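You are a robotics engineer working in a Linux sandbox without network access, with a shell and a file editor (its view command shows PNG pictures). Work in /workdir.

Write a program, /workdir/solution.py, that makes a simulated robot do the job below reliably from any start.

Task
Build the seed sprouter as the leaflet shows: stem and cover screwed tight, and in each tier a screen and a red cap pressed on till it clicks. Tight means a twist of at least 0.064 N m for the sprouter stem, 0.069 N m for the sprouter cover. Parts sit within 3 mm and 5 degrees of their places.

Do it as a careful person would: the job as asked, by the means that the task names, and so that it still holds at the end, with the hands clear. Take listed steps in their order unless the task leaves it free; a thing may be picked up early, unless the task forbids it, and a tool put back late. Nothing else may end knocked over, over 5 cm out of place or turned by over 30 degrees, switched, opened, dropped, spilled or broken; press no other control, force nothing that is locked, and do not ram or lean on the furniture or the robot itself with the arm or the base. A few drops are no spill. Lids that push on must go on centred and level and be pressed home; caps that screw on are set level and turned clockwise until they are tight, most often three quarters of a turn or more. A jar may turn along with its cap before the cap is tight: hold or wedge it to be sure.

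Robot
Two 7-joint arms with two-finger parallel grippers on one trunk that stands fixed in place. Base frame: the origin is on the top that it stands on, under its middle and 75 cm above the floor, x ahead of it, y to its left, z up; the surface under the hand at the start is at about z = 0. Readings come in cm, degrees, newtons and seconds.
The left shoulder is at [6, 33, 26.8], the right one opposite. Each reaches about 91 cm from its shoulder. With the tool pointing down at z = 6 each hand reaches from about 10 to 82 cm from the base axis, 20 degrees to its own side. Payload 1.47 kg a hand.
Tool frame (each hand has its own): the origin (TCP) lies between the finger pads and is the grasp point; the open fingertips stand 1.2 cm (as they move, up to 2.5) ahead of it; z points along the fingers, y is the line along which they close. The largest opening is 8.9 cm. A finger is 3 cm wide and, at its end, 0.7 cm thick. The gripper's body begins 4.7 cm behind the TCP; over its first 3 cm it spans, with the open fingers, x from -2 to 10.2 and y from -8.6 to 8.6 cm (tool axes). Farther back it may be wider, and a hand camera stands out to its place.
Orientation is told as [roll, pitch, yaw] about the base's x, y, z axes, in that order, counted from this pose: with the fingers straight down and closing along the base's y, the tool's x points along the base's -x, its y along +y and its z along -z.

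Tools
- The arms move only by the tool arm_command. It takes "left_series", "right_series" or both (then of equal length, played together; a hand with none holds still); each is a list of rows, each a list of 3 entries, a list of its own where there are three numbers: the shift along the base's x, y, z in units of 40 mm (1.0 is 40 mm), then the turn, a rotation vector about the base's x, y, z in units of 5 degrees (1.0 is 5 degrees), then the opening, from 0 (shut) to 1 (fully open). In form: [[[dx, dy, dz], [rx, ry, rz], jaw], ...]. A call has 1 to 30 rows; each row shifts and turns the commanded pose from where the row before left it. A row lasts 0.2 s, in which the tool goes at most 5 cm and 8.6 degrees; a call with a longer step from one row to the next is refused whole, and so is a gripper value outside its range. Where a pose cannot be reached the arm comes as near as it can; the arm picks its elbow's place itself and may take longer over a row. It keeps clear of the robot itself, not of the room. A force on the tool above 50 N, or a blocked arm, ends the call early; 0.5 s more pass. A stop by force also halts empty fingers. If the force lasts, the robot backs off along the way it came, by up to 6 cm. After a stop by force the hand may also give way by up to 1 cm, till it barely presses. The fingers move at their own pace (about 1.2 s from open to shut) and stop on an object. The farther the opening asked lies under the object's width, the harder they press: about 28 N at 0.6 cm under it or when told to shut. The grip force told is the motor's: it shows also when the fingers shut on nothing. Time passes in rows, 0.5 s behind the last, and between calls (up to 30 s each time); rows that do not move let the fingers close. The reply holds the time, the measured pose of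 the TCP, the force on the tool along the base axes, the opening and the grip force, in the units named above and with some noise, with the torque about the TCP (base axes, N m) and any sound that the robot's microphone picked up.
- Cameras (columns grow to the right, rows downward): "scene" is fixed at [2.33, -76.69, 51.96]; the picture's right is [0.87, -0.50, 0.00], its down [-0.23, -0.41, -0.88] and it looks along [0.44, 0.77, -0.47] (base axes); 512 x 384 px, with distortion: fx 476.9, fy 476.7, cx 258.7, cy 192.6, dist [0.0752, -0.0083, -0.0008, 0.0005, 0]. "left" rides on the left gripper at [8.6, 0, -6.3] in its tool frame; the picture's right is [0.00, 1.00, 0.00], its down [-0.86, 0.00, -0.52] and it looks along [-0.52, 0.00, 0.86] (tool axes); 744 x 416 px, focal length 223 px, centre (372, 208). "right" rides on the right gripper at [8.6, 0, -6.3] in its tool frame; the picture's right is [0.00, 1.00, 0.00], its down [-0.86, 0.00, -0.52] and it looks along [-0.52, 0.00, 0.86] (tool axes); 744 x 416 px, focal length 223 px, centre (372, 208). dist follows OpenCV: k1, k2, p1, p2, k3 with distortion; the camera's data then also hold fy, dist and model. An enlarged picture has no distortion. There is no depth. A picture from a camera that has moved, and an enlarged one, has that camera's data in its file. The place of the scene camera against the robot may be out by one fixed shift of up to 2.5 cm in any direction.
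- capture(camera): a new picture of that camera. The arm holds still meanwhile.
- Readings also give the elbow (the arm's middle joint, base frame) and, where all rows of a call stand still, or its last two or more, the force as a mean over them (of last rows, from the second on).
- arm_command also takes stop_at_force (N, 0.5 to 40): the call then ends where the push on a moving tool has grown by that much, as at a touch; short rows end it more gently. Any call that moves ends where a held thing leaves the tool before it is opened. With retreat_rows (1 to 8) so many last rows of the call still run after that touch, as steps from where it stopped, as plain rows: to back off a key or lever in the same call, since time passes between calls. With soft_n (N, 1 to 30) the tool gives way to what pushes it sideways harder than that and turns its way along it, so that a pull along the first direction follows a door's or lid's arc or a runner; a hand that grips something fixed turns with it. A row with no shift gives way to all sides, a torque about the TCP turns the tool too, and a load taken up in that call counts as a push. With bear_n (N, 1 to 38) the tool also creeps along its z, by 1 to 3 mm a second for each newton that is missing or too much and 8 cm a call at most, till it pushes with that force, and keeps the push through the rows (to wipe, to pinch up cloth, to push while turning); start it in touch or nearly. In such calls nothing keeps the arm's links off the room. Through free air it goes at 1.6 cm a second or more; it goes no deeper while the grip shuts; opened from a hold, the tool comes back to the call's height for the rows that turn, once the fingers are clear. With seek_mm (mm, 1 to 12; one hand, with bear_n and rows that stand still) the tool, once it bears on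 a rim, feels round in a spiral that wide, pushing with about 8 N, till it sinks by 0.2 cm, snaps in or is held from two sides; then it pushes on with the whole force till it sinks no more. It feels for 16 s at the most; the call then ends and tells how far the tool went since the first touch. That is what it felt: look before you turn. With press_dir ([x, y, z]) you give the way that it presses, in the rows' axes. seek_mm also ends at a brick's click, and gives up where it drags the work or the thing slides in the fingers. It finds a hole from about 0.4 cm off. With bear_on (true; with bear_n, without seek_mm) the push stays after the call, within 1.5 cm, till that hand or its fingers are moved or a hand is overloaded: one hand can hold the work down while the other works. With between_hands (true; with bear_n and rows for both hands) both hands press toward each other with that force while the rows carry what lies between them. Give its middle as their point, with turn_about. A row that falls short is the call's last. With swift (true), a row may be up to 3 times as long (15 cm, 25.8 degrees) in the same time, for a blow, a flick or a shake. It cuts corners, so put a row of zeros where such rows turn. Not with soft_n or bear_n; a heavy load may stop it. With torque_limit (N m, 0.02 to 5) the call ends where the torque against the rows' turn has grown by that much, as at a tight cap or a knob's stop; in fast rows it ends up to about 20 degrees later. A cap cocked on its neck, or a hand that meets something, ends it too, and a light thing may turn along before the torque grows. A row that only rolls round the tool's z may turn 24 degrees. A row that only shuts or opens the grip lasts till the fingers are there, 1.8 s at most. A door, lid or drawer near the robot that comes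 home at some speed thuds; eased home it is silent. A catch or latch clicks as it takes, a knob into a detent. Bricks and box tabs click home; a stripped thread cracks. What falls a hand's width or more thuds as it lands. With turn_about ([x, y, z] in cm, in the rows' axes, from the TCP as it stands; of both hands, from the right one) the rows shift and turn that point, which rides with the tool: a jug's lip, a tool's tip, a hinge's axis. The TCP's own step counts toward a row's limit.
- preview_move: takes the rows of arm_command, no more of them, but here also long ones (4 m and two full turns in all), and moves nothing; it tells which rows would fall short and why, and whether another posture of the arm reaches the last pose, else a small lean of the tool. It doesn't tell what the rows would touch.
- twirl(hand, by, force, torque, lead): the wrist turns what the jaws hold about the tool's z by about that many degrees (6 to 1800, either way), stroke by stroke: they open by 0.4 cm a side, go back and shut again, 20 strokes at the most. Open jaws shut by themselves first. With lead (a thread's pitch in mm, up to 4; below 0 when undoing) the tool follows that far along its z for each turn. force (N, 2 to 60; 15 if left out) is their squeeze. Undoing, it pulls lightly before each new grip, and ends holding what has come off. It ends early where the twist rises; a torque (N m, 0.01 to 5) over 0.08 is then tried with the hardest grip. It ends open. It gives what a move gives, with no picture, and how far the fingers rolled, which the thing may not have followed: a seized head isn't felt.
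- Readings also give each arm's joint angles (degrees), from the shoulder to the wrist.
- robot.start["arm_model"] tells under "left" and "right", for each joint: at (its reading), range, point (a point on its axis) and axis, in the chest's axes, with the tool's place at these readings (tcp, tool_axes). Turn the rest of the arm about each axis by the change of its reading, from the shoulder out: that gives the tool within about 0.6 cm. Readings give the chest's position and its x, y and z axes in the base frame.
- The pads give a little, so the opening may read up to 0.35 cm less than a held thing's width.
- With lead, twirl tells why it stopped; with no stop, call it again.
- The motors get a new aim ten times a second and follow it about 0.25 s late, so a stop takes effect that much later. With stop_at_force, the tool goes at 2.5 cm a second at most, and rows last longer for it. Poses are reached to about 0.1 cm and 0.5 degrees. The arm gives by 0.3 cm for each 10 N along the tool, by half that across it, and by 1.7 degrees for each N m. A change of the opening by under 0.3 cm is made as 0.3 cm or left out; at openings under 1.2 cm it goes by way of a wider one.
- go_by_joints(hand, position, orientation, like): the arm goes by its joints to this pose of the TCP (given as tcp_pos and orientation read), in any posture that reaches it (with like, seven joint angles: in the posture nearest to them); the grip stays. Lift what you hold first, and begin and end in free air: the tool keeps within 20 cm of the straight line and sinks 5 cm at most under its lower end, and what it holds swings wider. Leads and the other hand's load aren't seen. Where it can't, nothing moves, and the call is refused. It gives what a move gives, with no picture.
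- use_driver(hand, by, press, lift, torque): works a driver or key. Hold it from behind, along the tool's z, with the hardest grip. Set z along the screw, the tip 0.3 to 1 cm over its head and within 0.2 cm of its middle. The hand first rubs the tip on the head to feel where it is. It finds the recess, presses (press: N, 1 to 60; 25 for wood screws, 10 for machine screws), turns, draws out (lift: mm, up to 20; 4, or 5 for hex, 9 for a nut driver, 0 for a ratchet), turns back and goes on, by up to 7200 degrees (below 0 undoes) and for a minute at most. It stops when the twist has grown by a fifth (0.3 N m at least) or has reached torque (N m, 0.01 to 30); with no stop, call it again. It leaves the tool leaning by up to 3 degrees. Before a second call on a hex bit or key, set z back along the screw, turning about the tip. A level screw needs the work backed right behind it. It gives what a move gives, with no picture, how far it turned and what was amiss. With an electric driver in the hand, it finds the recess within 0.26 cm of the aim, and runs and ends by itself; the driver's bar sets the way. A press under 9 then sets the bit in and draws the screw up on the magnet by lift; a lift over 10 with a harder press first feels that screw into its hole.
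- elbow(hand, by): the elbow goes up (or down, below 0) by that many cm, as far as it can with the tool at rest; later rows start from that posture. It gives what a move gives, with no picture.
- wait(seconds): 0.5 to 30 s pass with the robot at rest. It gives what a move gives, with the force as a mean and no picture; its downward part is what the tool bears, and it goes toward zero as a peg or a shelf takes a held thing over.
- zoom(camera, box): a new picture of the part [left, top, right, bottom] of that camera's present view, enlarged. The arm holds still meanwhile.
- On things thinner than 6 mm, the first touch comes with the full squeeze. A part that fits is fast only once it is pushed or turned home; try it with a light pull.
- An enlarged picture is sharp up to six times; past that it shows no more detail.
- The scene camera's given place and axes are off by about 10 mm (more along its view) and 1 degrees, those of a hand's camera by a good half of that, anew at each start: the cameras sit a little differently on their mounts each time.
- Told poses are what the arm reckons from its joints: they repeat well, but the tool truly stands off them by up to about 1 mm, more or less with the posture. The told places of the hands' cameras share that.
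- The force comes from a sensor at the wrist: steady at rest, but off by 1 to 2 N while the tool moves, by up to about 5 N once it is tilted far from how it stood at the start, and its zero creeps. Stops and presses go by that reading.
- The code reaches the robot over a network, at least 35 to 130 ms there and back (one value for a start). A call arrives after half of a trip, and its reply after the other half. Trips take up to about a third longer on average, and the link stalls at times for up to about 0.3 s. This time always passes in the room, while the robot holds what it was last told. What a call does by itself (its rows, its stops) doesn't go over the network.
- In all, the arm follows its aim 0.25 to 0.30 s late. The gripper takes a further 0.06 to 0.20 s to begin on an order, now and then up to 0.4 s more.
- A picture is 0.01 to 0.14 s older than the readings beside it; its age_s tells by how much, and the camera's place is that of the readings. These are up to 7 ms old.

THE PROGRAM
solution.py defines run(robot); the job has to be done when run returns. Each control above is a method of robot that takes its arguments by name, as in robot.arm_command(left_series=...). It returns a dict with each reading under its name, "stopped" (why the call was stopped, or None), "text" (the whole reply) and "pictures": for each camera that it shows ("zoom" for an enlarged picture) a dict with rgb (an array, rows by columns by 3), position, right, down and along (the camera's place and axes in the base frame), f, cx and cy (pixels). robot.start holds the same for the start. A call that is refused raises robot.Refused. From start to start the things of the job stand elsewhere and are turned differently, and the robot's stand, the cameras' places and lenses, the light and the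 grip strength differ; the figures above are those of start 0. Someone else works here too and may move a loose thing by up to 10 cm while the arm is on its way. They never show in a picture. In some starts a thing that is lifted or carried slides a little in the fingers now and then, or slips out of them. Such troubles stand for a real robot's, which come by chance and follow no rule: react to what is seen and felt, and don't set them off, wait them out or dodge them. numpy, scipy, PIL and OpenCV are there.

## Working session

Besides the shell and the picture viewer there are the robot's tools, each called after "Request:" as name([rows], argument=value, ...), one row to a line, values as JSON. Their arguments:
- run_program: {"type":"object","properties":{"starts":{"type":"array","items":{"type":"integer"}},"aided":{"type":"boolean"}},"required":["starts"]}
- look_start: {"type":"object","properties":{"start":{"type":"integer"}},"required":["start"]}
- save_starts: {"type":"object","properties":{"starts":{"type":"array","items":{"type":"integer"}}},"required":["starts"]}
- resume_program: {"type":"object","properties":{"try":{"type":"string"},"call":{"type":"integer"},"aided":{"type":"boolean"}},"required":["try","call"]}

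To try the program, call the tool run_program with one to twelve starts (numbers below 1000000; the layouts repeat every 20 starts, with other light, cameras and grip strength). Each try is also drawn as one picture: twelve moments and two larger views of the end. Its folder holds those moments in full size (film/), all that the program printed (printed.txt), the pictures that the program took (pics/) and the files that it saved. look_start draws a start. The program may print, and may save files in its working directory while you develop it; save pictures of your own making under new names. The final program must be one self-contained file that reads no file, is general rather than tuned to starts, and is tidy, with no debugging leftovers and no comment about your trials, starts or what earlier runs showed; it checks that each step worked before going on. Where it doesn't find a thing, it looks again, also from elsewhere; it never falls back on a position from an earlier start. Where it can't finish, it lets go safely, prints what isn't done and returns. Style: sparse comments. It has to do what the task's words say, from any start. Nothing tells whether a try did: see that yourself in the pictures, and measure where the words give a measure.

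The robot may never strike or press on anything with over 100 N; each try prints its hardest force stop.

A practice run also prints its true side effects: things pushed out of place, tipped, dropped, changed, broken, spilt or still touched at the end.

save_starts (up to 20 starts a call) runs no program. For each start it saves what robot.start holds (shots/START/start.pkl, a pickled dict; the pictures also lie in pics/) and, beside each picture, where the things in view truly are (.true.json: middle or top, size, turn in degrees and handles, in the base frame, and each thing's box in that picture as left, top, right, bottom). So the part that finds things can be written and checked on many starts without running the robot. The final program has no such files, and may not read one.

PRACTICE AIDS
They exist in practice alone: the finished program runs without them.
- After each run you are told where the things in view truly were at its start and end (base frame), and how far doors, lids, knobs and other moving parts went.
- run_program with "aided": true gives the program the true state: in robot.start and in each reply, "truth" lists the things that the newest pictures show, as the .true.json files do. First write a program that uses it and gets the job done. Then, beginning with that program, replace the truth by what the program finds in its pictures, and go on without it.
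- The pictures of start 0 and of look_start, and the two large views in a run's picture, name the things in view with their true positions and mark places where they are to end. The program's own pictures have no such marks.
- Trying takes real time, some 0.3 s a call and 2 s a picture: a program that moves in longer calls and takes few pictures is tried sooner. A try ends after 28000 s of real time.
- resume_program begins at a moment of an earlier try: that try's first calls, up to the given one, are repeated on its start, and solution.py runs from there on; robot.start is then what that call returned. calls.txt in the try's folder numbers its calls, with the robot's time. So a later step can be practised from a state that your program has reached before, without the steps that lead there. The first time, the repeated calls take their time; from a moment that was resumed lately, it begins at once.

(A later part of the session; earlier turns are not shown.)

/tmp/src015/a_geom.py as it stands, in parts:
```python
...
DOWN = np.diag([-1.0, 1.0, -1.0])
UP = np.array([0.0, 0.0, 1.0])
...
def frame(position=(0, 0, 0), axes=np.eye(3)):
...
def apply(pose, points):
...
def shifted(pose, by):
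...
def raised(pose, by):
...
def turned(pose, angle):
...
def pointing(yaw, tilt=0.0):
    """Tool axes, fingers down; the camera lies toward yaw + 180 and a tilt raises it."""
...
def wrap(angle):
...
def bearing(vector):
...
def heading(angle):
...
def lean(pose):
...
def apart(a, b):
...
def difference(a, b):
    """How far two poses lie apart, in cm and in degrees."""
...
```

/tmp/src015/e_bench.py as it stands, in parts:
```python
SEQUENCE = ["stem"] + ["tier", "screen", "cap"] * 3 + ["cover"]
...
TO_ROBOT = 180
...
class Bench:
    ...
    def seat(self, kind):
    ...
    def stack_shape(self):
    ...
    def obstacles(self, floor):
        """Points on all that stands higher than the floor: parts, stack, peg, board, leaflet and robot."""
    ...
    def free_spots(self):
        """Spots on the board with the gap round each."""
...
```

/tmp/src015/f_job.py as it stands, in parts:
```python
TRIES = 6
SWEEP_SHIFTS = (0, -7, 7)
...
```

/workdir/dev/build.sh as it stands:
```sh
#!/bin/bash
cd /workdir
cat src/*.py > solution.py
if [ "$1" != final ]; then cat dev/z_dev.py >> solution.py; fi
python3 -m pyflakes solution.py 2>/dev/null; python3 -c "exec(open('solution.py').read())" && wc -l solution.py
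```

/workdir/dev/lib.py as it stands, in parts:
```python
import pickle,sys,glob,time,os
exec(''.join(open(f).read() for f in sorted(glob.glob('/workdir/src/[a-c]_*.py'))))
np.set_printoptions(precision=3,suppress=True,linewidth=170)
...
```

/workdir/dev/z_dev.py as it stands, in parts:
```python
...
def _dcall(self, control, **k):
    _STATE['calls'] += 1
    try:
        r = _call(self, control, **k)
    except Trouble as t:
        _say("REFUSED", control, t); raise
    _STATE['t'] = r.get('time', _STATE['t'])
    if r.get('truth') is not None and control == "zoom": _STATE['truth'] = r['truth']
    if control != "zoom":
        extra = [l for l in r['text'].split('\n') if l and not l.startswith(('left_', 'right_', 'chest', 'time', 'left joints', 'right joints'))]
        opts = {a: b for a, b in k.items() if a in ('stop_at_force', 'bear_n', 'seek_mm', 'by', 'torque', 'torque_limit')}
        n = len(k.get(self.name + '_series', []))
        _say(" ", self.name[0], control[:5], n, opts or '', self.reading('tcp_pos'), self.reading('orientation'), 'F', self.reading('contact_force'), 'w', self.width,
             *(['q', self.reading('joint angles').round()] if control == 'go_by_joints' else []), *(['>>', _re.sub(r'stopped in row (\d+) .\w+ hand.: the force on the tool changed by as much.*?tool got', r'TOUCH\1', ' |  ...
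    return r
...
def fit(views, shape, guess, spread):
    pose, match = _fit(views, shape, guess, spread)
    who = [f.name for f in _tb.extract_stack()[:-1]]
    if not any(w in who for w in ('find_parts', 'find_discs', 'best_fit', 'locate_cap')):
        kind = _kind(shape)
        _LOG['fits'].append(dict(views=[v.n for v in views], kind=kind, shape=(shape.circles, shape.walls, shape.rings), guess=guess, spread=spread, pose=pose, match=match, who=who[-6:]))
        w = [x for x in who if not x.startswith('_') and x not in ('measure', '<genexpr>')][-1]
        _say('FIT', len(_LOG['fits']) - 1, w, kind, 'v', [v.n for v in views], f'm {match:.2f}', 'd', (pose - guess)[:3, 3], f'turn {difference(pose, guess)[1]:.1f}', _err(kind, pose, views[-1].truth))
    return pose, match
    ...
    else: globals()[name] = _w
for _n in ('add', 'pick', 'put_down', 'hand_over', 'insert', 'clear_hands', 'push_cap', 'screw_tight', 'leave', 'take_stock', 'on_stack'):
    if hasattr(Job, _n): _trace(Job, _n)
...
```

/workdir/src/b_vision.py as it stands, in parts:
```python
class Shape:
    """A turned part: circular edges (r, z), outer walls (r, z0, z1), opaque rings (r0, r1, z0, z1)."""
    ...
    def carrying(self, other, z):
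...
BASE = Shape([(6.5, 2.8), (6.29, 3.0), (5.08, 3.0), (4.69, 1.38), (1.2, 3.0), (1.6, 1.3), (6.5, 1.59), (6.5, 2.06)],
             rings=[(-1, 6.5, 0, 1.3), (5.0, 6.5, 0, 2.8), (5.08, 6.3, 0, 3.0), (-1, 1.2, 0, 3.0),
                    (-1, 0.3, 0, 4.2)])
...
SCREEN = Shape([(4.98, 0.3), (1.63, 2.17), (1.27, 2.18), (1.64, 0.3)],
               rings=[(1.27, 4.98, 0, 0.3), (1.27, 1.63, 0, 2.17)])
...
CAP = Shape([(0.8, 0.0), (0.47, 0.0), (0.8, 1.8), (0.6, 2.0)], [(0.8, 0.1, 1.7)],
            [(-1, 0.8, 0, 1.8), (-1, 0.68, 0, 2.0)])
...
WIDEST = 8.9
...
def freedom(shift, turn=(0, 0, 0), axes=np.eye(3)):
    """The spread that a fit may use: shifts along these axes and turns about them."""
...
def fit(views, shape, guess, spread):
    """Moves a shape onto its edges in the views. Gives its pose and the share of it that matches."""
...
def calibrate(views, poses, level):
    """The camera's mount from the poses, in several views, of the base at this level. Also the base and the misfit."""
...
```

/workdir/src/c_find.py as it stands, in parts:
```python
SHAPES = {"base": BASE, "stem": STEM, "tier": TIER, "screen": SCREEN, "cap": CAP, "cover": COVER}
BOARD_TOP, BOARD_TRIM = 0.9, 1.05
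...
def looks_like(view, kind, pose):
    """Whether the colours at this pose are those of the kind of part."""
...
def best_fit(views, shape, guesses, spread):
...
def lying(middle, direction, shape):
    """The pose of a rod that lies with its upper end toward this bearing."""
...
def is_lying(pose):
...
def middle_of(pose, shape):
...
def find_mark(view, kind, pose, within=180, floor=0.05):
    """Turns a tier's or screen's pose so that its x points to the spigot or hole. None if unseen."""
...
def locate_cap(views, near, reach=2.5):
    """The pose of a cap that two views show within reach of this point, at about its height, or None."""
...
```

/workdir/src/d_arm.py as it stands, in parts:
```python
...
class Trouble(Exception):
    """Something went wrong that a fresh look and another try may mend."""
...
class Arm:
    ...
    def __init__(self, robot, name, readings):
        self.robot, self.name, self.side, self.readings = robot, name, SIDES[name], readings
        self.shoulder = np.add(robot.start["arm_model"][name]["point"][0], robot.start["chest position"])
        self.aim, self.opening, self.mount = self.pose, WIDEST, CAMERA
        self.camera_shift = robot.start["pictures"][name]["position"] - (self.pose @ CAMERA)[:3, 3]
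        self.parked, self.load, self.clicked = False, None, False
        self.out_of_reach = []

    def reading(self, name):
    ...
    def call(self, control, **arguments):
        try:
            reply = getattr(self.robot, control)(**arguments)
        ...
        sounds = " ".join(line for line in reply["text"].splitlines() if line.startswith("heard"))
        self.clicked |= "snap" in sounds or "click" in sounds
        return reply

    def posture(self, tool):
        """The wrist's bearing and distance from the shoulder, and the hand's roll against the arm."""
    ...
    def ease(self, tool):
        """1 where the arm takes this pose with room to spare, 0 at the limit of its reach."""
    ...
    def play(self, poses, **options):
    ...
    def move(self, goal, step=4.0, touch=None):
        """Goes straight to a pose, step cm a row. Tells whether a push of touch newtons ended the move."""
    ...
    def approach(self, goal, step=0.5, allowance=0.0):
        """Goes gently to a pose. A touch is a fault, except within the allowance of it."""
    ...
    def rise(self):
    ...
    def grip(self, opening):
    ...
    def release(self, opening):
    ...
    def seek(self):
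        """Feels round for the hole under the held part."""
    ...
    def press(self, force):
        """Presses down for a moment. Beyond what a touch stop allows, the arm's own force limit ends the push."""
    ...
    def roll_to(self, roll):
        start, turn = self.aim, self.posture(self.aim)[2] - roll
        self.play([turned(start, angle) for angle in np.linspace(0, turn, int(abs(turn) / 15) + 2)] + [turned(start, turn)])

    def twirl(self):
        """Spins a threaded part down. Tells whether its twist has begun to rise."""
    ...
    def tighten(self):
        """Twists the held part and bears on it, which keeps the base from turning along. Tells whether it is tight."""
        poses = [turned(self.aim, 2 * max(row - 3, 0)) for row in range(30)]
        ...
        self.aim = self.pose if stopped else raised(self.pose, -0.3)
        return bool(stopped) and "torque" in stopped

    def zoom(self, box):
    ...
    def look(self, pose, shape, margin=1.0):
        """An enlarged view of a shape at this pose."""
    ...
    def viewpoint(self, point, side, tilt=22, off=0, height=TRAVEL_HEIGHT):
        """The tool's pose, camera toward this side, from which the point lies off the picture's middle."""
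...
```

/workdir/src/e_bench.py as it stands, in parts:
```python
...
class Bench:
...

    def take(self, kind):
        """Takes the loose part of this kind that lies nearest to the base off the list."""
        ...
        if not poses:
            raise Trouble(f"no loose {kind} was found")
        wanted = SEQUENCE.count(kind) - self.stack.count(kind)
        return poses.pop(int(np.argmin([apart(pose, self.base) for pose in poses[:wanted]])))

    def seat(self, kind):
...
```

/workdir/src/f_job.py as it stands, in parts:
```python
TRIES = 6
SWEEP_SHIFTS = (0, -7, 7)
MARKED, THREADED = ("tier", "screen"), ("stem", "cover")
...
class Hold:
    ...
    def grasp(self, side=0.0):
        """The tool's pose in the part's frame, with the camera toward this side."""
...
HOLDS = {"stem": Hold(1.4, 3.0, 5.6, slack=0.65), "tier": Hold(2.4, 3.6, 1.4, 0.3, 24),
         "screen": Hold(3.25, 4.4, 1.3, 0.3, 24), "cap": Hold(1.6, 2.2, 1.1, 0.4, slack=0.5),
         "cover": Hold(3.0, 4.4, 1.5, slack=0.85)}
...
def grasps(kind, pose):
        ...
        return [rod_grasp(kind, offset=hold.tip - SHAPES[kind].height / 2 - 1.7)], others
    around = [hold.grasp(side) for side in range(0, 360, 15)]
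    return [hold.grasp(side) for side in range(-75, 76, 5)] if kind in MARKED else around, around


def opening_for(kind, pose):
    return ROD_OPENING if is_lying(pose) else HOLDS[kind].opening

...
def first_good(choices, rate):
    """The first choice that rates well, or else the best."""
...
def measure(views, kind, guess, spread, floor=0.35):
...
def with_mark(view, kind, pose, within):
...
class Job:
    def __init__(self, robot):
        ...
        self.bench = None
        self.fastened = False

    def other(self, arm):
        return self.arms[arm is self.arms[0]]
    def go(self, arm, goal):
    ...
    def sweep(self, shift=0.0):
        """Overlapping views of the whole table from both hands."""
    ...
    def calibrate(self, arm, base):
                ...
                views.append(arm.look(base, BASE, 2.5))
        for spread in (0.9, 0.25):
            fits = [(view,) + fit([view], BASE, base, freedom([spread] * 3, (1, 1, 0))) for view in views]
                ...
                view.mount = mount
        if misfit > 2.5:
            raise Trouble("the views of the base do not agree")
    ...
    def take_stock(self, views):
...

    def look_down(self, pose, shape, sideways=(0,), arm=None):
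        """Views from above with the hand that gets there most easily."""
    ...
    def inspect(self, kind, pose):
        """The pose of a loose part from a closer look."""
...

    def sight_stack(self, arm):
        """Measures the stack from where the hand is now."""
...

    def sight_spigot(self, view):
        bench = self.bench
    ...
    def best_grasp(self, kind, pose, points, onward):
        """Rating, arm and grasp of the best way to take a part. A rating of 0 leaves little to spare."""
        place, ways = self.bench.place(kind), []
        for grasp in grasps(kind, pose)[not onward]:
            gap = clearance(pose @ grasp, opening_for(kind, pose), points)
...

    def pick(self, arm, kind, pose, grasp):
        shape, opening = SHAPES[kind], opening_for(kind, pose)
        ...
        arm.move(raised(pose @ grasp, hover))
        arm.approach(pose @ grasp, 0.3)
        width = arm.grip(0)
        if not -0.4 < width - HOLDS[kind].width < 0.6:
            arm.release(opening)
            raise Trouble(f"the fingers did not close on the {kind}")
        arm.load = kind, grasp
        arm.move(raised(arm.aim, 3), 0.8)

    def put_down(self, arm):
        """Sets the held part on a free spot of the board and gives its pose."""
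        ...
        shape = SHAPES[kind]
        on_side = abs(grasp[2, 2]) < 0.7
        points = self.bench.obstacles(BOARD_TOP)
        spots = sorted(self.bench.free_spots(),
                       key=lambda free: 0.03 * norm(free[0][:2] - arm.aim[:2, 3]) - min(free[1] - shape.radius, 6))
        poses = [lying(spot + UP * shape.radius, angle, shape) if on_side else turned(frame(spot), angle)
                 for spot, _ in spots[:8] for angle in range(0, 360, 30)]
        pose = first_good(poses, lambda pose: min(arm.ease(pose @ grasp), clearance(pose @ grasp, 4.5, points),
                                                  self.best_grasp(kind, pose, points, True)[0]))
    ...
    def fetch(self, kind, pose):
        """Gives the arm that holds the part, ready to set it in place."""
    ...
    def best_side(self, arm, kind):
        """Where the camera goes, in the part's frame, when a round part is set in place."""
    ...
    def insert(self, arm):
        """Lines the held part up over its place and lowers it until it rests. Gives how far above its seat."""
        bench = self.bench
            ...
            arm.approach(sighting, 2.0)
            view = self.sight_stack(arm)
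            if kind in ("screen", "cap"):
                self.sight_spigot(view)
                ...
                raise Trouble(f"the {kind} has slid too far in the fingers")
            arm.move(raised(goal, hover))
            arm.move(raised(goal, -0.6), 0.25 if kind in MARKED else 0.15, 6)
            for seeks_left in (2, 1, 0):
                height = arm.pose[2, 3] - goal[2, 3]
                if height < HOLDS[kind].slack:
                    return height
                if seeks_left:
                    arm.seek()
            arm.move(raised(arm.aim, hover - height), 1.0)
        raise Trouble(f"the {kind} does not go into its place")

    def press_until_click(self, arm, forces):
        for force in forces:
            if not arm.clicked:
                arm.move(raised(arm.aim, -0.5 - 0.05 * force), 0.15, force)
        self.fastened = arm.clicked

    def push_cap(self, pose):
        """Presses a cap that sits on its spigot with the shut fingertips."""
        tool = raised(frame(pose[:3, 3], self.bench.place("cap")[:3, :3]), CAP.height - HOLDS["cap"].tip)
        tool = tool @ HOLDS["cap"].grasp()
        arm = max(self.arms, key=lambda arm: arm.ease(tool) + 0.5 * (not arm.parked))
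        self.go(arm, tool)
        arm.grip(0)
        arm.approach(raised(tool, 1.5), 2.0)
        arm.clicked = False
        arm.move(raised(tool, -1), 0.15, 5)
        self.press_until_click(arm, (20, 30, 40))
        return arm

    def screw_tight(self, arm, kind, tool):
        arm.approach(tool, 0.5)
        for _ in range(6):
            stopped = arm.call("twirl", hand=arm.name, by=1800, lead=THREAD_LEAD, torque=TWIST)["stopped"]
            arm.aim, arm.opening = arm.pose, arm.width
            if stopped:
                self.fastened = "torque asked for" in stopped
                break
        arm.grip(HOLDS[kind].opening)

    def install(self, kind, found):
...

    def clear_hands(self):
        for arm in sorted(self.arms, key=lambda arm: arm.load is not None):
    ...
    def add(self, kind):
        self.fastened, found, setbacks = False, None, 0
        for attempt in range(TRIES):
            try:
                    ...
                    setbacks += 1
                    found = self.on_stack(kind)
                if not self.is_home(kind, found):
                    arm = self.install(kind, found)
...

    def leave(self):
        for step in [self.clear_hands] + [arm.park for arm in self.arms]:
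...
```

```bash
cd /workdir && cat > dev/ed.py <<'E'
def sub(f,a,b,n=1):
    s=open(f).read(); assert s.count(a)>=1,(f,a); assert n!=1 or s.count(a)==1,(f,a,s.count(a)); open(f,'w').write(s.replace(a,b))
def span(f,a,b,new):
    s=open(f).read(); i=s.index(a); j=s.index(b,i) if b else len(s); open(f,'w').write(s[:i]+new+s[j:])
A,B,C,D,Eb,F=('/workdir/src/'+x for x in('a_geom.py','b_vision.py','c_find.py','d_arm.py','e_bench.py','f_job.py'))
E
python3 - <<'E'
exec(open('dev/ed.py').read())
span(F,'        for spread in (0.9, 0.25):','        if misfit > 2.5:','''        fits = [(view,) + fit([view], BASE, base, freedom((0.9, 0.9, 0.9), (1, 1, 0))) for view in views]
        fits = [(view, pose) for view, pose, match in fits if match > 0.4]
        if len(fits) < 4:
            raise Trouble("the base does not show well enough")
        mount, base, misfit = calibrate(*zip(*fits), BOARD_TOP)
''')
sub(F,"if misfit > 2.5:","if misfit > 3:")
sub(F,"TRIES = 6\n","TRIES = 7\n")
sub(F,'''    around = [hold.grasp(side) for side in range(0, 360, 15)]
''','''    around = [hold.grasp(side) for side in range(0, 360, 15)]
    if lean(pose) > 90:
        return [], [frame(UP * SHAPES[kind].height, DOWN) @ grasp for grasp in around]
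''')
sub(F,'''        place, ways = self.bench.place(kind), []
''','''        place, ways = self.bench.place(kind), [(-np.inf, None, None)]
''')
span(F,'    def sight_stack(self, arm):','    def sight_spigot(self, view):','''    def sight_stack(self, view):
        """Measures where the stack stands."""
        bench = self.bench
        spread = freedom((0.4, 0.4, 0.25), (0.3, 0.3, 0))
        pose, match = fit([view], bench.stack_shape(), frame(bench.base[:3, 3]), spread)
        if match < 0.25:
            raise Trouble("the base is not where it was expected")
        height = bench.seat("screen")
        bench.base = frame(apply(pose, UP * height) - UP * height)

''')
sub(F,'''            view = self.sight_stack(arm)
''','''            view = arm.look(bench.base, bench.stack_shape())
            self.sight_stack(view)
''')
sub(F,'''        arm.approach(pose @ grasp, 0.3)
''','''        arm.approach(pose @ grasp, 0.3, allowance=0.45)
''')
span(F,'''        on_side = abs(grasp[2, 2]) < 0.7''','''        pose = first_good(poses,''','''        points = self.bench.obstacles(BOARD_TOP)
        spots = sorted(self.bench.free_spots(),
                       key=lambda free: 0.03 * norm(free[0][:2] - arm.aim[:2, 3]) - min(free[1] - shape.radius, 6))
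        poses = [shifted(turned(frame(), angle) @ set_down_pose(shape, grasp), spot)
                 for spot, _ in spots[:8] for angle in range(0, 360, 30)]
''')
sub(F,'''def opening_for(kind, pose):''','''def set_down_pose(shape, grasp):
    """How a part held by this grasp is set down: upright, on its side, or so aslant that it falls on its side."""
    if grasp[2, 2] < -0.7:
        return frame()
    if grasp[2, 2] < 0.7:
        return lying(UP * shape.radius, 0, shape)
    return frame(UP * 1.6, pointing(0, 55) @ grasp[:3, :3].T) @ frame(-UP * shape.height / 2)


def opening_for(kind, pose):''')
span(F,'''            arm.move(raised(goal, hover))
            arm.move(raised(goal, -0.6)''','    def clear_hands(self):','''            arm.move(raised(goal, hover))
            for force in (6, 11, None, None):
                if force:
                    arm.move(raised(goal, -0.9), 0.25 if kind in MARKED else 0.15, force)
                else:
                    arm.seek()
                height = arm.pose[2, 3] - goal[2, 3]
                if height < HOLDS[kind].slack:
                    return height
            arm.move(raised(arm.aim, hover - height), 1.0)
        raise Trouble(f"the {kind} does not go into its place")

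    def take_hold(self, kind, pose):
        """Grips a part that is already on the stack."""
        grasps = {arm: HOLDS[kind].grasp(self.best_side(arm, kind)) for arm in self.arms}
        arm = max(self.arms, key=lambda arm: arm.ease(pose @ grasps[arm]) + 0.5 * (not arm.parked))
        self.go(arm, pose @ grasps[arm])
        arm.grip(HOLDS[kind].opening)
        arm.approach(raised(pose @ grasps[arm], 3), 2.0)
        arm.approach(pose @ grasps[arm], 0.3)
        self.close_on(arm, kind)
        return arm

    def click_cap(self, arm):
        """Presses the held cap, then with the shut fingertips and ever harder, till it clicks."""
        if not arm.clicked:
            arm.press(20)
        arm.grip(HOLDS["cap"].opening)
        if not arm.clicked:
            arm.move(raised(arm.aim, CAP.height - HOLDS["cap"].tip + 0.9), 0.5)
            arm.grip(0)
            arm.move(raised(arm.aim, -1.5), 0.15, 5)
        for force in (32, 55):
            if not arm.clicked:
                arm.press(force)
        return arm.clicked

    def screw_tight(self, arm, kind):
        for _ in range(4):
            if arm.twirl():
                arm.grip(HOLDS[kind].opening)
                arm.roll_to(80)
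                self.close_on(arm, kind)
                if any(arm.tighten() for _ in range(3)):
                    return True
        return False

    def install(self, kind, found):
        """Brings a part home, from the table or from where it was found on the stack. Gives the arm used."""
        bench, place = self.bench, self.bench.place(kind)
        if found is not None and kind not in MARKED and lean(found) < 15 and apart(found, place) < 0.9:
            upright = frame(found[:3, 3], place[:3, :3])
            arm = self.take_hold(kind, upright)
            arm.clicked = self.fastened
            if kind == "cap":
                bench.facing = TO_ROBOT
                arm.move(shifted(arm.aim, (bench.place(kind) - upright)[:3, 3] * [1, 1, 0]), 0.1)
        else:
            arm = self.fetch(kind, self.inspect(kind, bench.take(kind)) if found is None else found)
            arm.clicked, self.fastened, self.offered = False, False, True
            self.insert(arm)
            arm.load = None
        try:
            if kind == "cap":
                self.fastened = self.click_cap(arm)
            if kind in THREADED:
                self.fastened = self.screw_tight(arm, kind)
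        finally:
            arm.grip(HOLDS[kind].opening)
        return arm

    def on_stack(self, kind, arm=None):
        """The pose of the part that is due next, if it is on the stack at all."""
        bench, shape = self.bench, SHAPES[kind]
        view, = self.look_down(bench.base, bench.stack_shape().carrying(shape, bench.seat(kind)), arm=arm)
        if kind != "cover":
            self.sight_stack(view)
        place = bench.place(kind)
        guesses = [raised(place, z) for z in ((0, 1.3) if kind == "screen" else (0,))]
        pose, match = best_fit([view], shape, guesses, freedom((0.2, 0.2, 0.3), (1, 1, 0)))
        if kind == "tier":
            return find_mark(view, kind, pose, floor=0.2) if match > 0.25 else None
        if kind == "screen":
            return find_mark(view, kind, pose) if match > 0.6 else None
        if match > 0.45 and (kind != "cover" or looks_like(view, kind, pose)):
            return pose
        if kind == "cap":
            floor = bench.place("screen")
            return locate_cap(self.look_down(floor, SCREEN, (-5, 5)), apply(floor, UP * 1.1), 5.5)
        return None

    def is_home(self, kind, pose):
        if pose is None or kind not in MARKED and not self.fastened:
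            return False
        way = {"tier": pose[:3, 0], "cap": (pose - self.bench.base)[:3, 3]}.get(kind, heading(TO_ROBOT))
        return (difference(pose, self.bench.place(kind))[0] < 0.6 and lean(pose) < 4
                and abs(wrap(bearing(way) - TO_ROBOT)) < 3)

''')
sub(F,'''        width = arm.grip(0)
        if not -0.4 < width - HOLDS[kind].width < 0.6:
            arm.release(opening)
            raise Trouble(f"the fingers did not close on the {kind}")
        arm.load = kind, grasp
''','''        self.close_on(arm, kind)
        arm.load = kind, grasp
''')
sub(F,'''    def pick(self, arm, kind, pose, grasp):''','''    def close_on(self, arm, kind):
        opening = arm.opening
        if not -0.4 < arm.grip(0) - HOLDS[kind].width < 0.8:
            arm.release(opening)
            raise Trouble(f"the fingers did not close on the {kind}")

    def pick(self, arm, kind, pose, grasp):''')
sub(F,'''        self.fastened = False

    def other''','''        self.fastened = self.offered = False

    def other''')
sub(F,'''        self.fastened, found, setbacks = False, None, 0
''','''        self.fastened, self.offered, found, setbacks = False, False, None, 0
''')
sub(F,'''                    found = self.on_stack(kind)
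                if not self.is_home''','''                    if self.offered or len(self.bench.parts[kind]) < self.bench.wanted(kind):
                        found = self.on_stack(kind)
                if not self.is_home''')
sub(Eb,'''        wanted = SEQUENCE.count(kind) - self.stack.count(kind)
        return poses.pop(int(np.argmin([apart(pose, self.base) for pose in poses[:wanted]])))
''','''        return poses.pop(int(np.argmin([apart(pose, self.base) for pose in poses[:self.wanted(kind)]])))
''')
sub(Eb,'''    def take(self, kind):''','''    def wanted(self, kind):
        return SEQUENCE.count(kind) - self.stack.count(kind)

    def take(self, kind):''')
sub(F,'''        """Lines the held part up over its place and lowers it until it rests. Gives how far above its seat."""''','''        """Lines the held part up over its place and lowers it until it rests on its seat."""''')
sub(F,'''                if height < HOLDS[kind].slack:
                    return height
''','''                if height < HOLDS[kind].slack:
                    return
''')
E
grep -h "on_stack \(stem\|cover\|cap\)" runs/015_start{0,5,14,18,2}/dev.txt | sed -E 's/ +/ /g' | grep -v "on_stack cap v.* m 0\.9" | grep FIT | cut -c1-150; grep -h "sight_stack" runs/015*/dev.txt | awk '{print $10}' | sort | head -5 | tr '\n' ' '; grep -h -A0 "TOUCH" runs/015_start{0,5,18}/dev.txt | grep -E "w (3\.0|2\.9|3\.1[0-9]|1\.4)" | sed -E 's/ +/ /g' | cut -c1-140 | head
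```

```text
 64 199.9 FIT 16 on_stack stem v [20] m 0.83 d [ 0.05 -0.01 0.09] turn 0.1 err [ 0.15 -0.01 0.09] true [35.0, 0.0, 9.0] yaw -126.0 tilt 0
 157 409.8 FIT 30 on_stack cap v [41] m 0.36 d [-0.36 -0.07 0.31] turn 1.2 err [ 2.57 12.05 4.35] true [28.7, -12.2, 1.7] yaw -94.0 tilt 89
 450 1202.7 FIT 74 on_stack cover v [93] m 0.86 d [0.05 0.05 0.02] turn 0.3 err [ 0.07 -0.04 -0.08] true [35.2, -0.1, 14.5] yaw -100.0 tilt 0
 61 185.0 FIT 16 on_stack stem v [20] m 0.82 d [0.03 0.01 0.11] turn 0.1 err [-0. 0.02 0.09] true [35.0, 0.0, 9.0] yaw -48.0 tilt 0
 401 1077.2 FIT 71 on_stack cover v [80] m 0.83 d [-0.01 0.03 0.03] turn 0.2 err [-0.01 -0.01 -0.05] true [35.0, 0.0, 14.5] yaw 29.0 tilt 0
 63 207.0 FIT 16 on_stack stem v [20] m 0.82 d [-0.04 -0. 0.07] turn 0.1 err [-0.07 -0.07 0.09] true [35.0, 0.0, 9.0] yaw -130.0 tilt 0
 452 1274.5 FIT 75 on_stack cover v [82] m 0.84 d [-0.06 0.37 -0.04] turn 0.3 err [ 0.02 -0.05 -0.11] true [35.1, 0.2, 14.5] yaw 129.0 tilt 0
 63 204.2 FIT 16 on_stack stem v [20] m 0.81 d [-0.06 -0.01 0.11] turn 0.0 err [-0.04 -0.03 0.08] true [35.0, 0.0, 9.0] yaw -131.0 tilt 0
 407 1113.3 FIT 71 on_stack cover v [82] m 0.82 d [-0.01 -0.03 0.05] turn 0.3 err [ 0.09 -0.04 -0.03] true [34.9, -0.2, 14.5] yaw -94.0 tilt 0
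 63 198.3 FIT 16 on_stack stem v [20] m 0.82 d [ 0.11 -0.17 0.1 ] turn 0.3 err [ 0.11 -0.01 -0.12] true [35.0, -0.1, 9.0] yaw -142.0 tilt 0
 134 356.6 FIT 27 on_stack cap v [40] m 0.31 d [-0.3 0.18 -0.04] turn 0.1 err [ 7.64 -1.6 4.49] true [23.6, 1.7, 0.8] yaw 50.0 tilt 90
 202 503.2 FIT 33 on_stack cap v [52] m 0.87 d [-0.11 -0.11 -0.07] turn 0.3 err [ 0.07 -0.04 -0.23] true [31.3, -0.1, 5.7] yaw -28.0 tilt 0
 213 529.5 FIT 34 on_stack cap v [53] m 0.87 d [-0.06 -0.15 -0.22] turn 0.3 err [ 0.02 0.02 -0.17] true [31.4, -0.2, 5.5] yaw -28.0 tilt 0
 395 923.2 FIT 64 on_stack cap v [89] m 0.30 d [ 0.29 -0.2 -0.25] turn 0.4 err [0.22 1.74 2.84] true [31.5, -0.2, 8.5] yaw 18.0 tilt 0
 443 1028.3 FIT 67 on_stack cap v [102] m 0.44 d [-0.38 0.06 -0.12] turn 0.6 err [-0.26 0.08 2.91] true [31.5, -0.2, 8.5] yaw 18.0 tilt 0
 518 1194.5 FIT 75 on_stack cover v [118] m 0.70 d [-0.1 -0.15 -1.16] turn 0.1 err [ 12.93 -16.04 11.42] true [22.1, 15.6, 2.1] yaw -88.0 tilt 6
 532 1516.1 FIT 76 on_stack cover v [119] m 0.71 d [-0.06 -0.04 -1.16] turn 0.1 err [ 12.96 -15.93 11.43] true [22.1, 15.6, 2.1] yaw -88.0 tilt 6
 547 1946.8 FIT 77 on_stack cover v [120] m 0.71 d [ 0. -0.12 -1.16] turn 0.3 err [ 13.03 -16. 11.42] true [22.1, 15.6, 2.1] yaw -88.0 tilt 6
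 558 2072.3 FIT 78 on_stack cover v [121] m 0.69 d [ 0.01 -0.12 -1.16] turn 0.3 err [ 13.03 -16. 11.42] true [22.1, 15.6, 2.1] yaw -88.0 tilt 6
 571 2310.5 FIT 79 on_stack cover v [122] m 0.71 d [ 0.04 -0.11 -1.16] turn 0.2 err [ 13.07 -15.99 11.42] true [22.1, 15.6, 2.1] yaw -88.0 tilt 6
 582 2434.2 FIT 80 on_stack cover v [123] m 0.66 d [ 0.02 -0.14 -1.1 ] turn 1.2 err [ 13.03 -16.05 11.48] true [22.1, 15.6, 2.1] yaw -88.0 tilt 6
0.41 0.43 0.45 0.45 0.46  53 102.9 r arm_c 29 {'stop_at_force': 6} [35.19 0.01 13.08] [ 0.2 0. 138.5] F [-0.3 0. 0.1] w 1.4 >> TOUCH19
 110 303.1 r arm_c 19 {'stop_at_force': 6} [36.29 -0.57 7.63] [ 0.1 24.1 -25. ] F [-0.1 0.7 0.2] w 3.08 >> TOUCH18
 439 1041.2 l arm_c 24 {'stop_at_force': 6} [35.26 -0.1 17.56] [ -0.1 0.1 -138.4] F [-0.5 0. 0.1] w 3.01 >> TOUCH17
 52 105.4 l arm_c 29 {'stop_at_force': 6} [35. 0.01 12.17] [ 0. -0.4 -138.9] F [-0.1 -0.2 0.6] w 1.4 >> TOUCH25
 220 536.6 r arm_c 7 {'stop_at_force': 6} [36.21 -0.62 10.61] [ 0.1 23.9 -29.2] F [ 1. -0.9 0.2] w 3.16 >> TOUCH7
 313 740.6 r arm_c 25 {'stop_at_force': 6} [36.27 -0.54 13.94] [ 0. 26.8 -22.4] F [ 0.6 -0.4 0.6] w 3.04 >> TOUCH25
 390 904.3 l arm_c 24 {'stop_at_force': 6} [34.98 -0.04 17.58] [ 0.1 -0.3 -138.7] F [-0.4 0. 0.9] w 3.0 >> TOUCH18
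 53 110.0 r arm_c 29 {'stop_at_force': 6} [35.06 -0.07 12.24] [ 0.3 0.3 138.6] F [ 0.4 -0.3 0.3] w 1.4 >> TOUCH22
 396 940.7 l arm_c 24 {'stop_at_force': 6} [34.96 -0.11 17.6 ] [ -0.1 0.1 -138.8] F [-1.5 0.7 0.9] w 2.99 >> TOUCH18
```

```bash
cd /workdir && python3 - <<'E'
exec(open('dev/ed.py').read())
sub(D,'self.parked, self.load, self.clicked = False, None, False','self.parked, self.load, self.fastened = False, None, False')
sub(D,'self.clicked |= "snap"','self.fastened |= "snap"')
sub(D,'''        """Twists the held part and bears on it, which keeps the base from turning along. Tells whether it is tight."""''',
'''        """Twists the held part and bears on it, which keeps the base from turning along."""''')
sub(D,'''        return bool(stopped) and "torque" in stopped
''','''        self.fastened = bool(stopped) and "torque" in stopped
''')
sub(D,'''        self.play([turned(start, angle) for angle in np.linspace(0, turn, int(abs(turn) / 15) + 2)] + [turned(start, turn)])
''','''        angles = np.linspace(0, turn, int(abs(turn) / 15) + 2)
        self.play([turned(start, angle) for angle in np.r_[angles, turn]])
''')
span(F,'    def look_down(self','    def sight_stack(self, view):','''    def hover(self, point, shift=0.0, arm=None):
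        """Brings a camera over the point, with the hand that gets there most easily. Gives that arm."""
        def rating(way):
            arm, tool = way
            return (min(arm.ease(shifted(tool, tool[:3, 1] * s)) for s in (shift, -shift))
                    + 0.01 * arm.side * point[1] - 0.001 * abs(arm.posture(tool)[2]))

        ways = [(arm, arm.viewpoint(point, side)) for arm in ([arm] if arm else self.arms) for side in range(0, 360, 30)]
        arm, tool = max(ways, key=rating)
        self.go(arm, shifted(tool, tool[:3, 1] * -shift))
        arm.grip(WIDEST)
        return arm

    def sight_cap(self, near, reach):
        """The pose of a cap within reach of this point, from two views. None if there is none."""
        arm, zone = self.hover(near, 5), Shape([(reach, 0)])
        first = arm.look(frame(near), zone)
        arm.move(shifted(arm.aim, arm.aim[:3, 1] * 10))
        return locate_cap([first, arm.look(frame(near), zone)], near, reach)

    def inspect(self, kind, pose):
        """The pose of a loose part from a closer look."""
        shape = SHAPES[kind]
        if kind == "cap":
            pose = self.sight_cap(middle_of(pose, shape), 2.5)
            if pose is None:
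                raise Trouble("the cap is not where it was expected")
            return pose
        view = self.hover(middle_of(pose, shape)).look(pose, shape, 1.5)
        turn = (1, 1, 4) if is_lying(pose) else (2, 2, 0)
        return with_mark(view, kind, measure([view], kind, pose, freedom((0.3, 0.3, 0.2), turn)), 180)

''')
span(F,'    def click_cap(self, arm):','    def leave(self):','''    def click_cap(self, arm):
        """Presses the held cap, then with the shut fingertips and ever harder, till it clicks."""
        hold = HOLDS["cap"]
        if not self.fastened:
            arm.press(20)
        arm.grip(hold.opening)
        if not self.fastened:
            arm.move(raised(arm.aim, CAP.height - hold.tip + 0.9), 0.5)
            arm.grip(0)
            arm.move(raised(arm.aim, -1.5), 0.15, 5)
        for force in (32, 55):
            if not self.fastened:
                arm.press(force)

    def screw_tight(self, arm, kind):
        for _ in range(4):
            if not self.fastened and arm.twirl():
                arm.grip(HOLDS[kind].opening)
                arm.roll_to(80)
                self.close_on(arm, kind)
                for _ in range(3):
                    if not self.fastened:
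                        arm.tighten()

    def install(self, kind, found):
        """Brings a part home, from the table or from where it was found on the stack. Gives the arm used."""
        bench, place = self.bench, self.bench.place(kind)
        if found is not None and kind not in MARKED and lean(found) < 15 and apart(found, place) < 0.9:
            arm = self.take_hold(kind, frame(found[:3, 3], place[:3, :3]))
            if kind == "cap":
                bench.facing = TO_ROBOT
                arm.move(shifted(arm.aim, (bench.place(kind) - found)[:3, 3] * [1, 1, 0]), 0.1)
        else:
            arm = self.fetch(kind, self.inspect(kind, bench.take(kind)) if found is None else found)
            self.begin_part(offered=True)
            self.insert(arm)
            arm.load = None
        if kind == "cap":
            self.click_cap(arm)
        else:
            if kind in THREADED:
                self.screw_tight(arm, kind)
            arm.grip(HOLDS[kind].opening)
        arm.move(raised(arm.aim, 3), 0.8)
        return arm

    def on_stack(self, kind, arm=None):
        """The pose of the part that is due next, if it is on the stack at all."""
        bench, shape = self.bench, SHAPES[kind]
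        arm = self.hover(middle_of(bench.place(kind), shape), arm=arm)
        if kind != "cover":
            self.sight_stack(arm.look(bench.base, bench.stack_shape()))
        place = bench.place(kind)
        view = arm.look(place, shape, 1.5)
        guesses = [raised(place, z) for z in ((0, 1.3) if kind == "screen" else (0,))]
        pose, match = best_fit([view], shape, guesses, freedom((0.2, 0.2, 0.3), (1, 1, 0)))
        if match > (0.25 if kind == "tier" else 0.6) and pose[2, 3] > place[2, 3] - 0.6:
            return find_mark(view, kind, pose, floor=0.2 if kind == "tier" else 0.05) if kind in MARKED else pose
        return self.sight_cap(apply(bench.place("screen"), UP * 1.1), 5.0) if kind == "cap" else None

    def is_home(self, kind, pose):
        if pose is None or kind not in MARKED and not self.fastened:
            return False
        way = {"tier": pose[:3, 0], "cap": (pose - self.bench.base)[:3, 3]}.get(kind, heading(TO_ROBOT))
        return (difference(pose, self.bench.place(kind))[0] < 0.6 and lean(pose) < 4
                and abs(wrap(bearing(way) - TO_ROBOT)) < 3)

    def clear_hands(self):
        for arm in sorted(self.arms, key=lambda arm: arm.load is not None):
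            if not arm.load and arm.width > arm.opening + 0.5:
                arm.grip(arm.width + 1.2)
            arm.rise()
        for arm in self.arms:
            if arm.load and arm.width > 0.7:
                self.put_down(arm)
            arm.load = None

    def add(self, kind):
        bench, found, setbacks = self.bench, None, 0
        self.begin_part(offered=False)
        for attempt in range(TRIES):
            try:
                if attempt and found is None:
                    self.clear_hands()
                    self.take_stock(self.sweep(SWEEP_SHIFTS[setbacks % 3]))
                    setbacks += 1
                    if self.offered or len(bench.parts[kind]) < bench.wanted(kind):
                        found = self.on_stack(kind)
                if not self.is_home(kind, found):
                    found = self.on_stack(kind, self.install(kind, found))
                if self.is_home(kind, found):
                    if kind == "tier":
                        bench.facing = bearing(found[:3, 0])
                    return bench.stack.append(kind)
                print(f"The {kind} is not home yet.")
            except Trouble as trouble:
                print(f"Looking again: {trouble}.")
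                found = None
        raise Trouble(f"the {kind} could not be fitted")

''')
sub(F,'''        self.fastened = self.offered = False

''','''        self.offered = False

    @property
    def fastened(self):
        return any(arm.fastened for arm in self.arms)

    def begin_part(self, offered):
        """offered tells whether the part that is due has been brought to the stack."""
        self.offered = offered
        for arm in self.arms:
            arm.fastened = False

''')
sub('dev/z_dev.py',"'w', self.width,","'w', self.width, *(['T', self.reading('torque')] if control == 'twirl' or 'torque_limit' in k else []),")
sub('dev/z_dev.py',"'push_cap', ","'click_cap', 'take_hold', ")
sub('dev/z_dev.py',"('find_parts', 'find_discs', 'best_fit', 'locate_cap')","('find_parts', 'find_discs', 'locate_cap')")
sub('dev/z_dev.py',"('measure', '<genexpr>')","('measure', '<genexpr>', '<listcomp>', 'best_fit')")
E
dev/build.sh; python3 dev/plan.py 2>&1 | cut -c1-420
```

```text
1502 solution.py
0 1s stL e1.0 r3.0 | tiL e0.7 r2.4 p1.0 s40 | scR e1.0 r3.0 p1.0 s-25 | caR e1.0 r1.1 | PUT[ 31.5 -13.7] | caR e1.0 r3.0 | tiL e0.5 r3.0 p1.0 s60 | scR e0.7 r3.0 p1.0 s-50 | caR e1.0 r3.0 | tiL e1.0 r3.0 p1.0 s25 | scR e0.6 r2.7 p0.6 s-10 | caR e0.6 r0.6 | PUT[ 32.  -28.8] | caR e1.0 r3.0 | coL e1.0 r2.9
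1 1s stL e1.0 r2.6 | tiL e1.0 r3.0 p1.0 s25 | scR e1.0 r3.0 p1.0 s-25 | caR e1.0 r1.3 | tiL e0.7 r3.0 p1.0 s40 | scR e1.0 r3.0 p1.0 s-25 | caR e1.0 r0.9 | PUT[ 31.  -23.4] | caR e1.0 r3.0 | tiL e1.0 r1.0 p1.0 s135 | PUT[46.  28.8] | tiL e0.9 r3.0 p1.0 s35 | scR e0.6 r3.0 p1.0 s-50 | caR e0.6 r0.2 | PUT[ 49.9 -29.3] | caR e1.0 r3.0 | coL e1.0 r2.9
2 1s stL e1.0 r3.0 | tiR e1.0 r3.0 p1.0 s-25 | scR e0.9 r3.0 p1.0 s-30 | caL e1.0 r0.4 | PUT[30.1 12.3] | caL e1.0 r1.6 | tiL e0.6 r2.2 p1.0 s55 | scR e0.9 r3.0 p0.9 s-20 | caR e1.0 r2.7 | tiL e1.0 r3.0 p1.0 s25 | scR e0.6 r3.0 p1.0 s-50 | caR e0.6 r0.5 | PUT[ 32.  -28.8] | caR e1.0 r3.0 | coL e0.7 r3.0
3 1s stL e1.0 r2.6 | tiL e1.0 r2.3 p1.0 s25 | scR e1.0 r3.0 p1.0 s-25 | caR e1.0 r1.1 | PUT[ 39.  -12.8] | caL e0.8 r1.4 | tiL e0.7 r3.0 p0.7 s15 | scR e0.5 r3.0 p1.0 s-50 | caR e1.0 r1.1 | PUT[ 33.5 -26.5] | caR e0.6 r2.7 | none | scR e0.9 r3.0 p1.0 s-25 | caR e1.0 r3.0 | coL e1.0 r2.9
4 1s stL e1.0 r3.0 | tiL e0.8 r2.8 p1.0 s35 | scR e0.8 r2.3 p1.0 s-40 | caL e0.4 r2.5 | tiL e0.5 r2.8 p1.0 s55 | scR e0.4 r3.0 p1.0 s-65 | caR e1.0 r3.0 | tiL e0.6 r3.0 p0.5 s0 | scR e0.7 r3.0 p1.0 s-40 | caR e0.7 r1.7 | PUT[ 26.5 -16.9] | caR e1.0 r3.0 | coL e1.0 r2.9
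5 1s stL e1.0 r3.0 | tiL e0.7 r2.4 p1.0 s40 | scR e0.8 r2.3 p1.0 s-40 | caR e1.0 r1.5 | PUT[ 49.  -10.6] | caR e1.0 r3.0 | tiL e1.0 r3.0 p1.0 s25 | scR e0.8 r3.0 p1.0 s-30 | caR e1.0 r3.0 | tiL e1.0 r3.0 p1.0 s25 | scR e1.0 r3.0 p1.0 s-25 | caR e1.0 r2.0 | coL e1.0 r1.2
6 1s stL e1.0 r3.0 | tiL e0.7 r2.4 p1.0 s40 | scR e0.7 r1.5 p1.0 s-40 | caR e1.0 r1.7 | tiL e0.9 r3.0 p1.0 s25 | scR e0.7 r3.0 p1.0 s-30 | caR e1.0 r0.8 | PUT[ 30.1 -13.3] | caL e0.9 r2.7 | tiL e1.0 r0.8 p0.9 s20 | scR e1.0 r3.0 p1.0 s-25 | caR e1.0 r1.3 | coL e-0.0 r1.6
7 1s stL e1.0 r3.0 | tiL e0.7 r2.4 p1.0 s40 | scR e0.7 r1.0 p1.0 s-50 | caL e1.0 r1.1 | PUT[45.1  9.1] | caL e1.0 r1.4 | tiL e0.4 r3.0 p0.3 s-5 | scR e0.6 r3.0 p1.0 s-50 | caR e1.0 r1.3 | tiL e1.0 r3.0 p1.0 s25 | scR e0.6 r3.0 p1.0 s-50 | caR e1.0 r3.0 | coL e0.9 r3.0
8 1s stL e1.0 r3.0 | tiL e0.8 r2.4 p1.0 s40 | scL e1.0 r2.8 p1.0 s20 | caR e1.0 r0.7 | tiL e0.3 r2.9 p1.0 s75 | scR e0.5 r3.0 p0.7 s-10 | caR e0.8 r3.0 | tiL e1.0 r3.0 p1.0 s20 | scR e1.0 r3.0 p1.0 s-20 | caR e1.0 r3.0 | coL e0.7 r3.0
9 0s stL e1.0 r3.0 | tiL e1.0 r3.0 p1.0 s25 | scR e0.6 r3.0 p1.0 s-45 | caL e1.0 r0.3 | tiL e0.2 r3.0 p0.2 s-10 | scR e1.0 r3.0 p1.0 s-25 | caL e1.0 r2.3 | tiL e1.0 r0.6 p0.4 s0 | scR e0.6 r3.0 p1.0 s-50 | caR e0.8 r0.3 | coL e1.0 r3.0
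10 2s stL e1.0 r3.0 | tiL e0.9 r2.7 p1.0 s25 | scR e0.8 r2.3 p1.0 s-40 | caR e1.0 r1.0 | PUT[ 46.  -10.6] | caR e1.0 r3.0 | tiL e0.6 r3.0 p1.0 s55 | scR e0.7 r2.6 p0.6 s-10 | caR e1.0 r0.9 | PUT[ 37. -17.] | caR e1.0 r3.0 | tiL e1.0 r1.2 p1.0 s25 | scR e0.6 r3.0 p1.0 s-50 | caR e0.7 r3.0 | coL e1.0 r2.9
11 1s stL e1.0 r3.0 | tiL e0.7 r2.4 p1.0 s40 | scL e1.0 r2.5 p1.0 s25 | caR e1.0 r0.5 | tiL e1.0 r3.0 p1.0 s25 | scR e0.4 r3.0 p1.0 s-70 | caR e1.0 r1.8 | tiL e0.4 r3.0 p1.0 s60 | scR e0.5 r2.2 p1.0 s-55 | caR e1.0 r2.8 | coL e1.0 r1.8
12 1s stL e1.0 r3.0 | tiL e1.0 r3.0 p1.0 s25 | scL e0.9 r2.6 p1.0 s25 | caL e1.0 r1.6 | PUT[ 30.  -12.8] | caL e1.0 r1.7 | tiL e1.0 r3.0 p1.0 s25 | scR e0.8 r2.3 p1.0 s-40 | caR e1.0 r3.0 | tiL e1.0 r0.9 p1.0 s25 | scR e0.6 r3.0 p1.0 s-50 | caR e0.4 r3.0 | coL e0.9 r3.0
13 1s stL e1.0 r3.0 | tiL e0.7 r2.4 p1.0 s40 | scR e0.8 r2.3 p1.0 s-40 | caR e1.0 r1.4 | PUT[ 31.5 -13.7] | caR e1.0 r3.0 | tiL e0.4 r3.0 p0.3 s-5 | scR e0.8 r3.0 p1.0 s-30 | caR e1.0 r1.2 | PUT[ 49.  -10.6] | caR e1.0 r3.0 | tiL e1.0 r3.0 p1.0 s25 | scR e1.0 r3.0 p1.0 s-25 | caR e0.2 r2.2 | PUT[ 30.5 -29.7] | caR e0.8 r3.0 | coL e1.0 r2.9
14 1s stL e1.0 r3.0 | tiL e0.7 r2.4 p1.0 s40 | scR e0.8 r2.3 p1.0 s-40 | caR e1.0 r3.0 | tiL e0.2 r3.0 p0.1 s-15 | scR e0.6 r3.0 p1.0 s-50 | caR e1.0 r1.4 | PUT[ 31.  -13.8] | caL e1.0 r3.0 | tiL e0.5 r2.7 p1.0 s50 | scR e0.8 r3.0 p0.9 s-20 | caR e1.0 r3.0 | coL e1.0 r2.9
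15 1s stL e1.0 r3.0 | tiL e0.7 r3.0 p1.0 s45 | scL e1.0 r3.0 p1.0 s25 | caR e1.0 r1.0 | PUT[ 30.  -12.8] | caL e1.0 r1.7 | tiL e1.0 r3.0 p1.0 s25 | scR e0.8 r3.0 p0.9 s-20 | caR e1.0 r1.6 | tiL e0.5 r3.0 p1.0 s55 | scR e0.4 r3.0 p1.0 s-60 | caR e0.7 r0.6 | coL e0.9 r3.0
16 2s stL e1.0 r3.0 | tiL e1.0 r3.0 p1.0 s25 | scR e0.8 r2.3 p1.0 s-40 | caL e1.0 r1.2 | PUT[ 45.1 -10.1] | caL e0.7 r2.3 | tiL e0.6 r3.0 p0.5 s5 | scR e0.3 r1.8 p1.0 s-165 | PUT[ 40. -16.] | scR e1.0 r3.0 p1.0 s-25 | caR e0.2 r2.1 | tiL e1.0 r0.9 p1.0 s120 | PUT[46. 32.] | tiL e0.8 r3.0 p1.0 s35 | scR e1.0 r3.0 p1.0 s-25 | caR e1.0 r3.0 | coL e1.0 r3.0
17 1s stL e1.0 r3.0 | tiR e1.0 r3.0 p1.0 s-25 | scL e1.0 r0.9 p1.0 s25 | caR e1.0 r1.2 | tiL e0.9 r3.0 p1.0 s25 | scR e1.0 r1.9 p1.0 s-25 | caR e1.0 r3.0 | tiL e1.0 r0.4 p0.4 s0 | scR e1.0 r3.0 p1.0 s-25 | caR e0.9 r0.8 | PUT[ 31.  -23.4] | caR e1.0 r3.0 | coL e0.4 r3.0
18 2s stL e1.0 r3.0 | tiL e0.7 r2.4 p1.0 s40 | scR e0.8 r2.3 p1.0 s-40 | caR e1.0 r1.2 | PUT[ 40.  -13.8] | caR e1.0 r3.0 | tiL e0.3 r3.0 p1.0 s65 | scR e0.5 r3.0 p1.0 s-50 | caR e1.0 r1.5 | PUT[ 31. -17.] | caR e0.9 r3.0 | tiL e1.0 r2.3 p1.0 s25 | scR e0.6 r3.0 p1.0 s-50 | caR e0.6 r0.6 | PUT[ 31.  -29.8] | caR e0.9 r3.0 | coL e1.0 r2.1
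19 1s stL e1.0 r3.0 | tiL e0.7 r2.4 p1.0 s40 | scR e1.0 r2.6 p1.0 s-25 | caR e1.0 r1.5 | PUT[ 42.  -12.8] | caL e0.8 r1.9 | tiL e0.6 r3.0 p0.5 s5 | scR e0.5 r3.0 p1.0 s-50 | caR e0.8 r3.0 | tiL e0.5 r2.7 p1.0 s50 | scR e1.0 r3.0 p1.0 s-25 | caR e0.7 r0.9 | PUT[ 31.  -23.4] | caR e1.0 r3.0 | coL e1.0 r2.9
```

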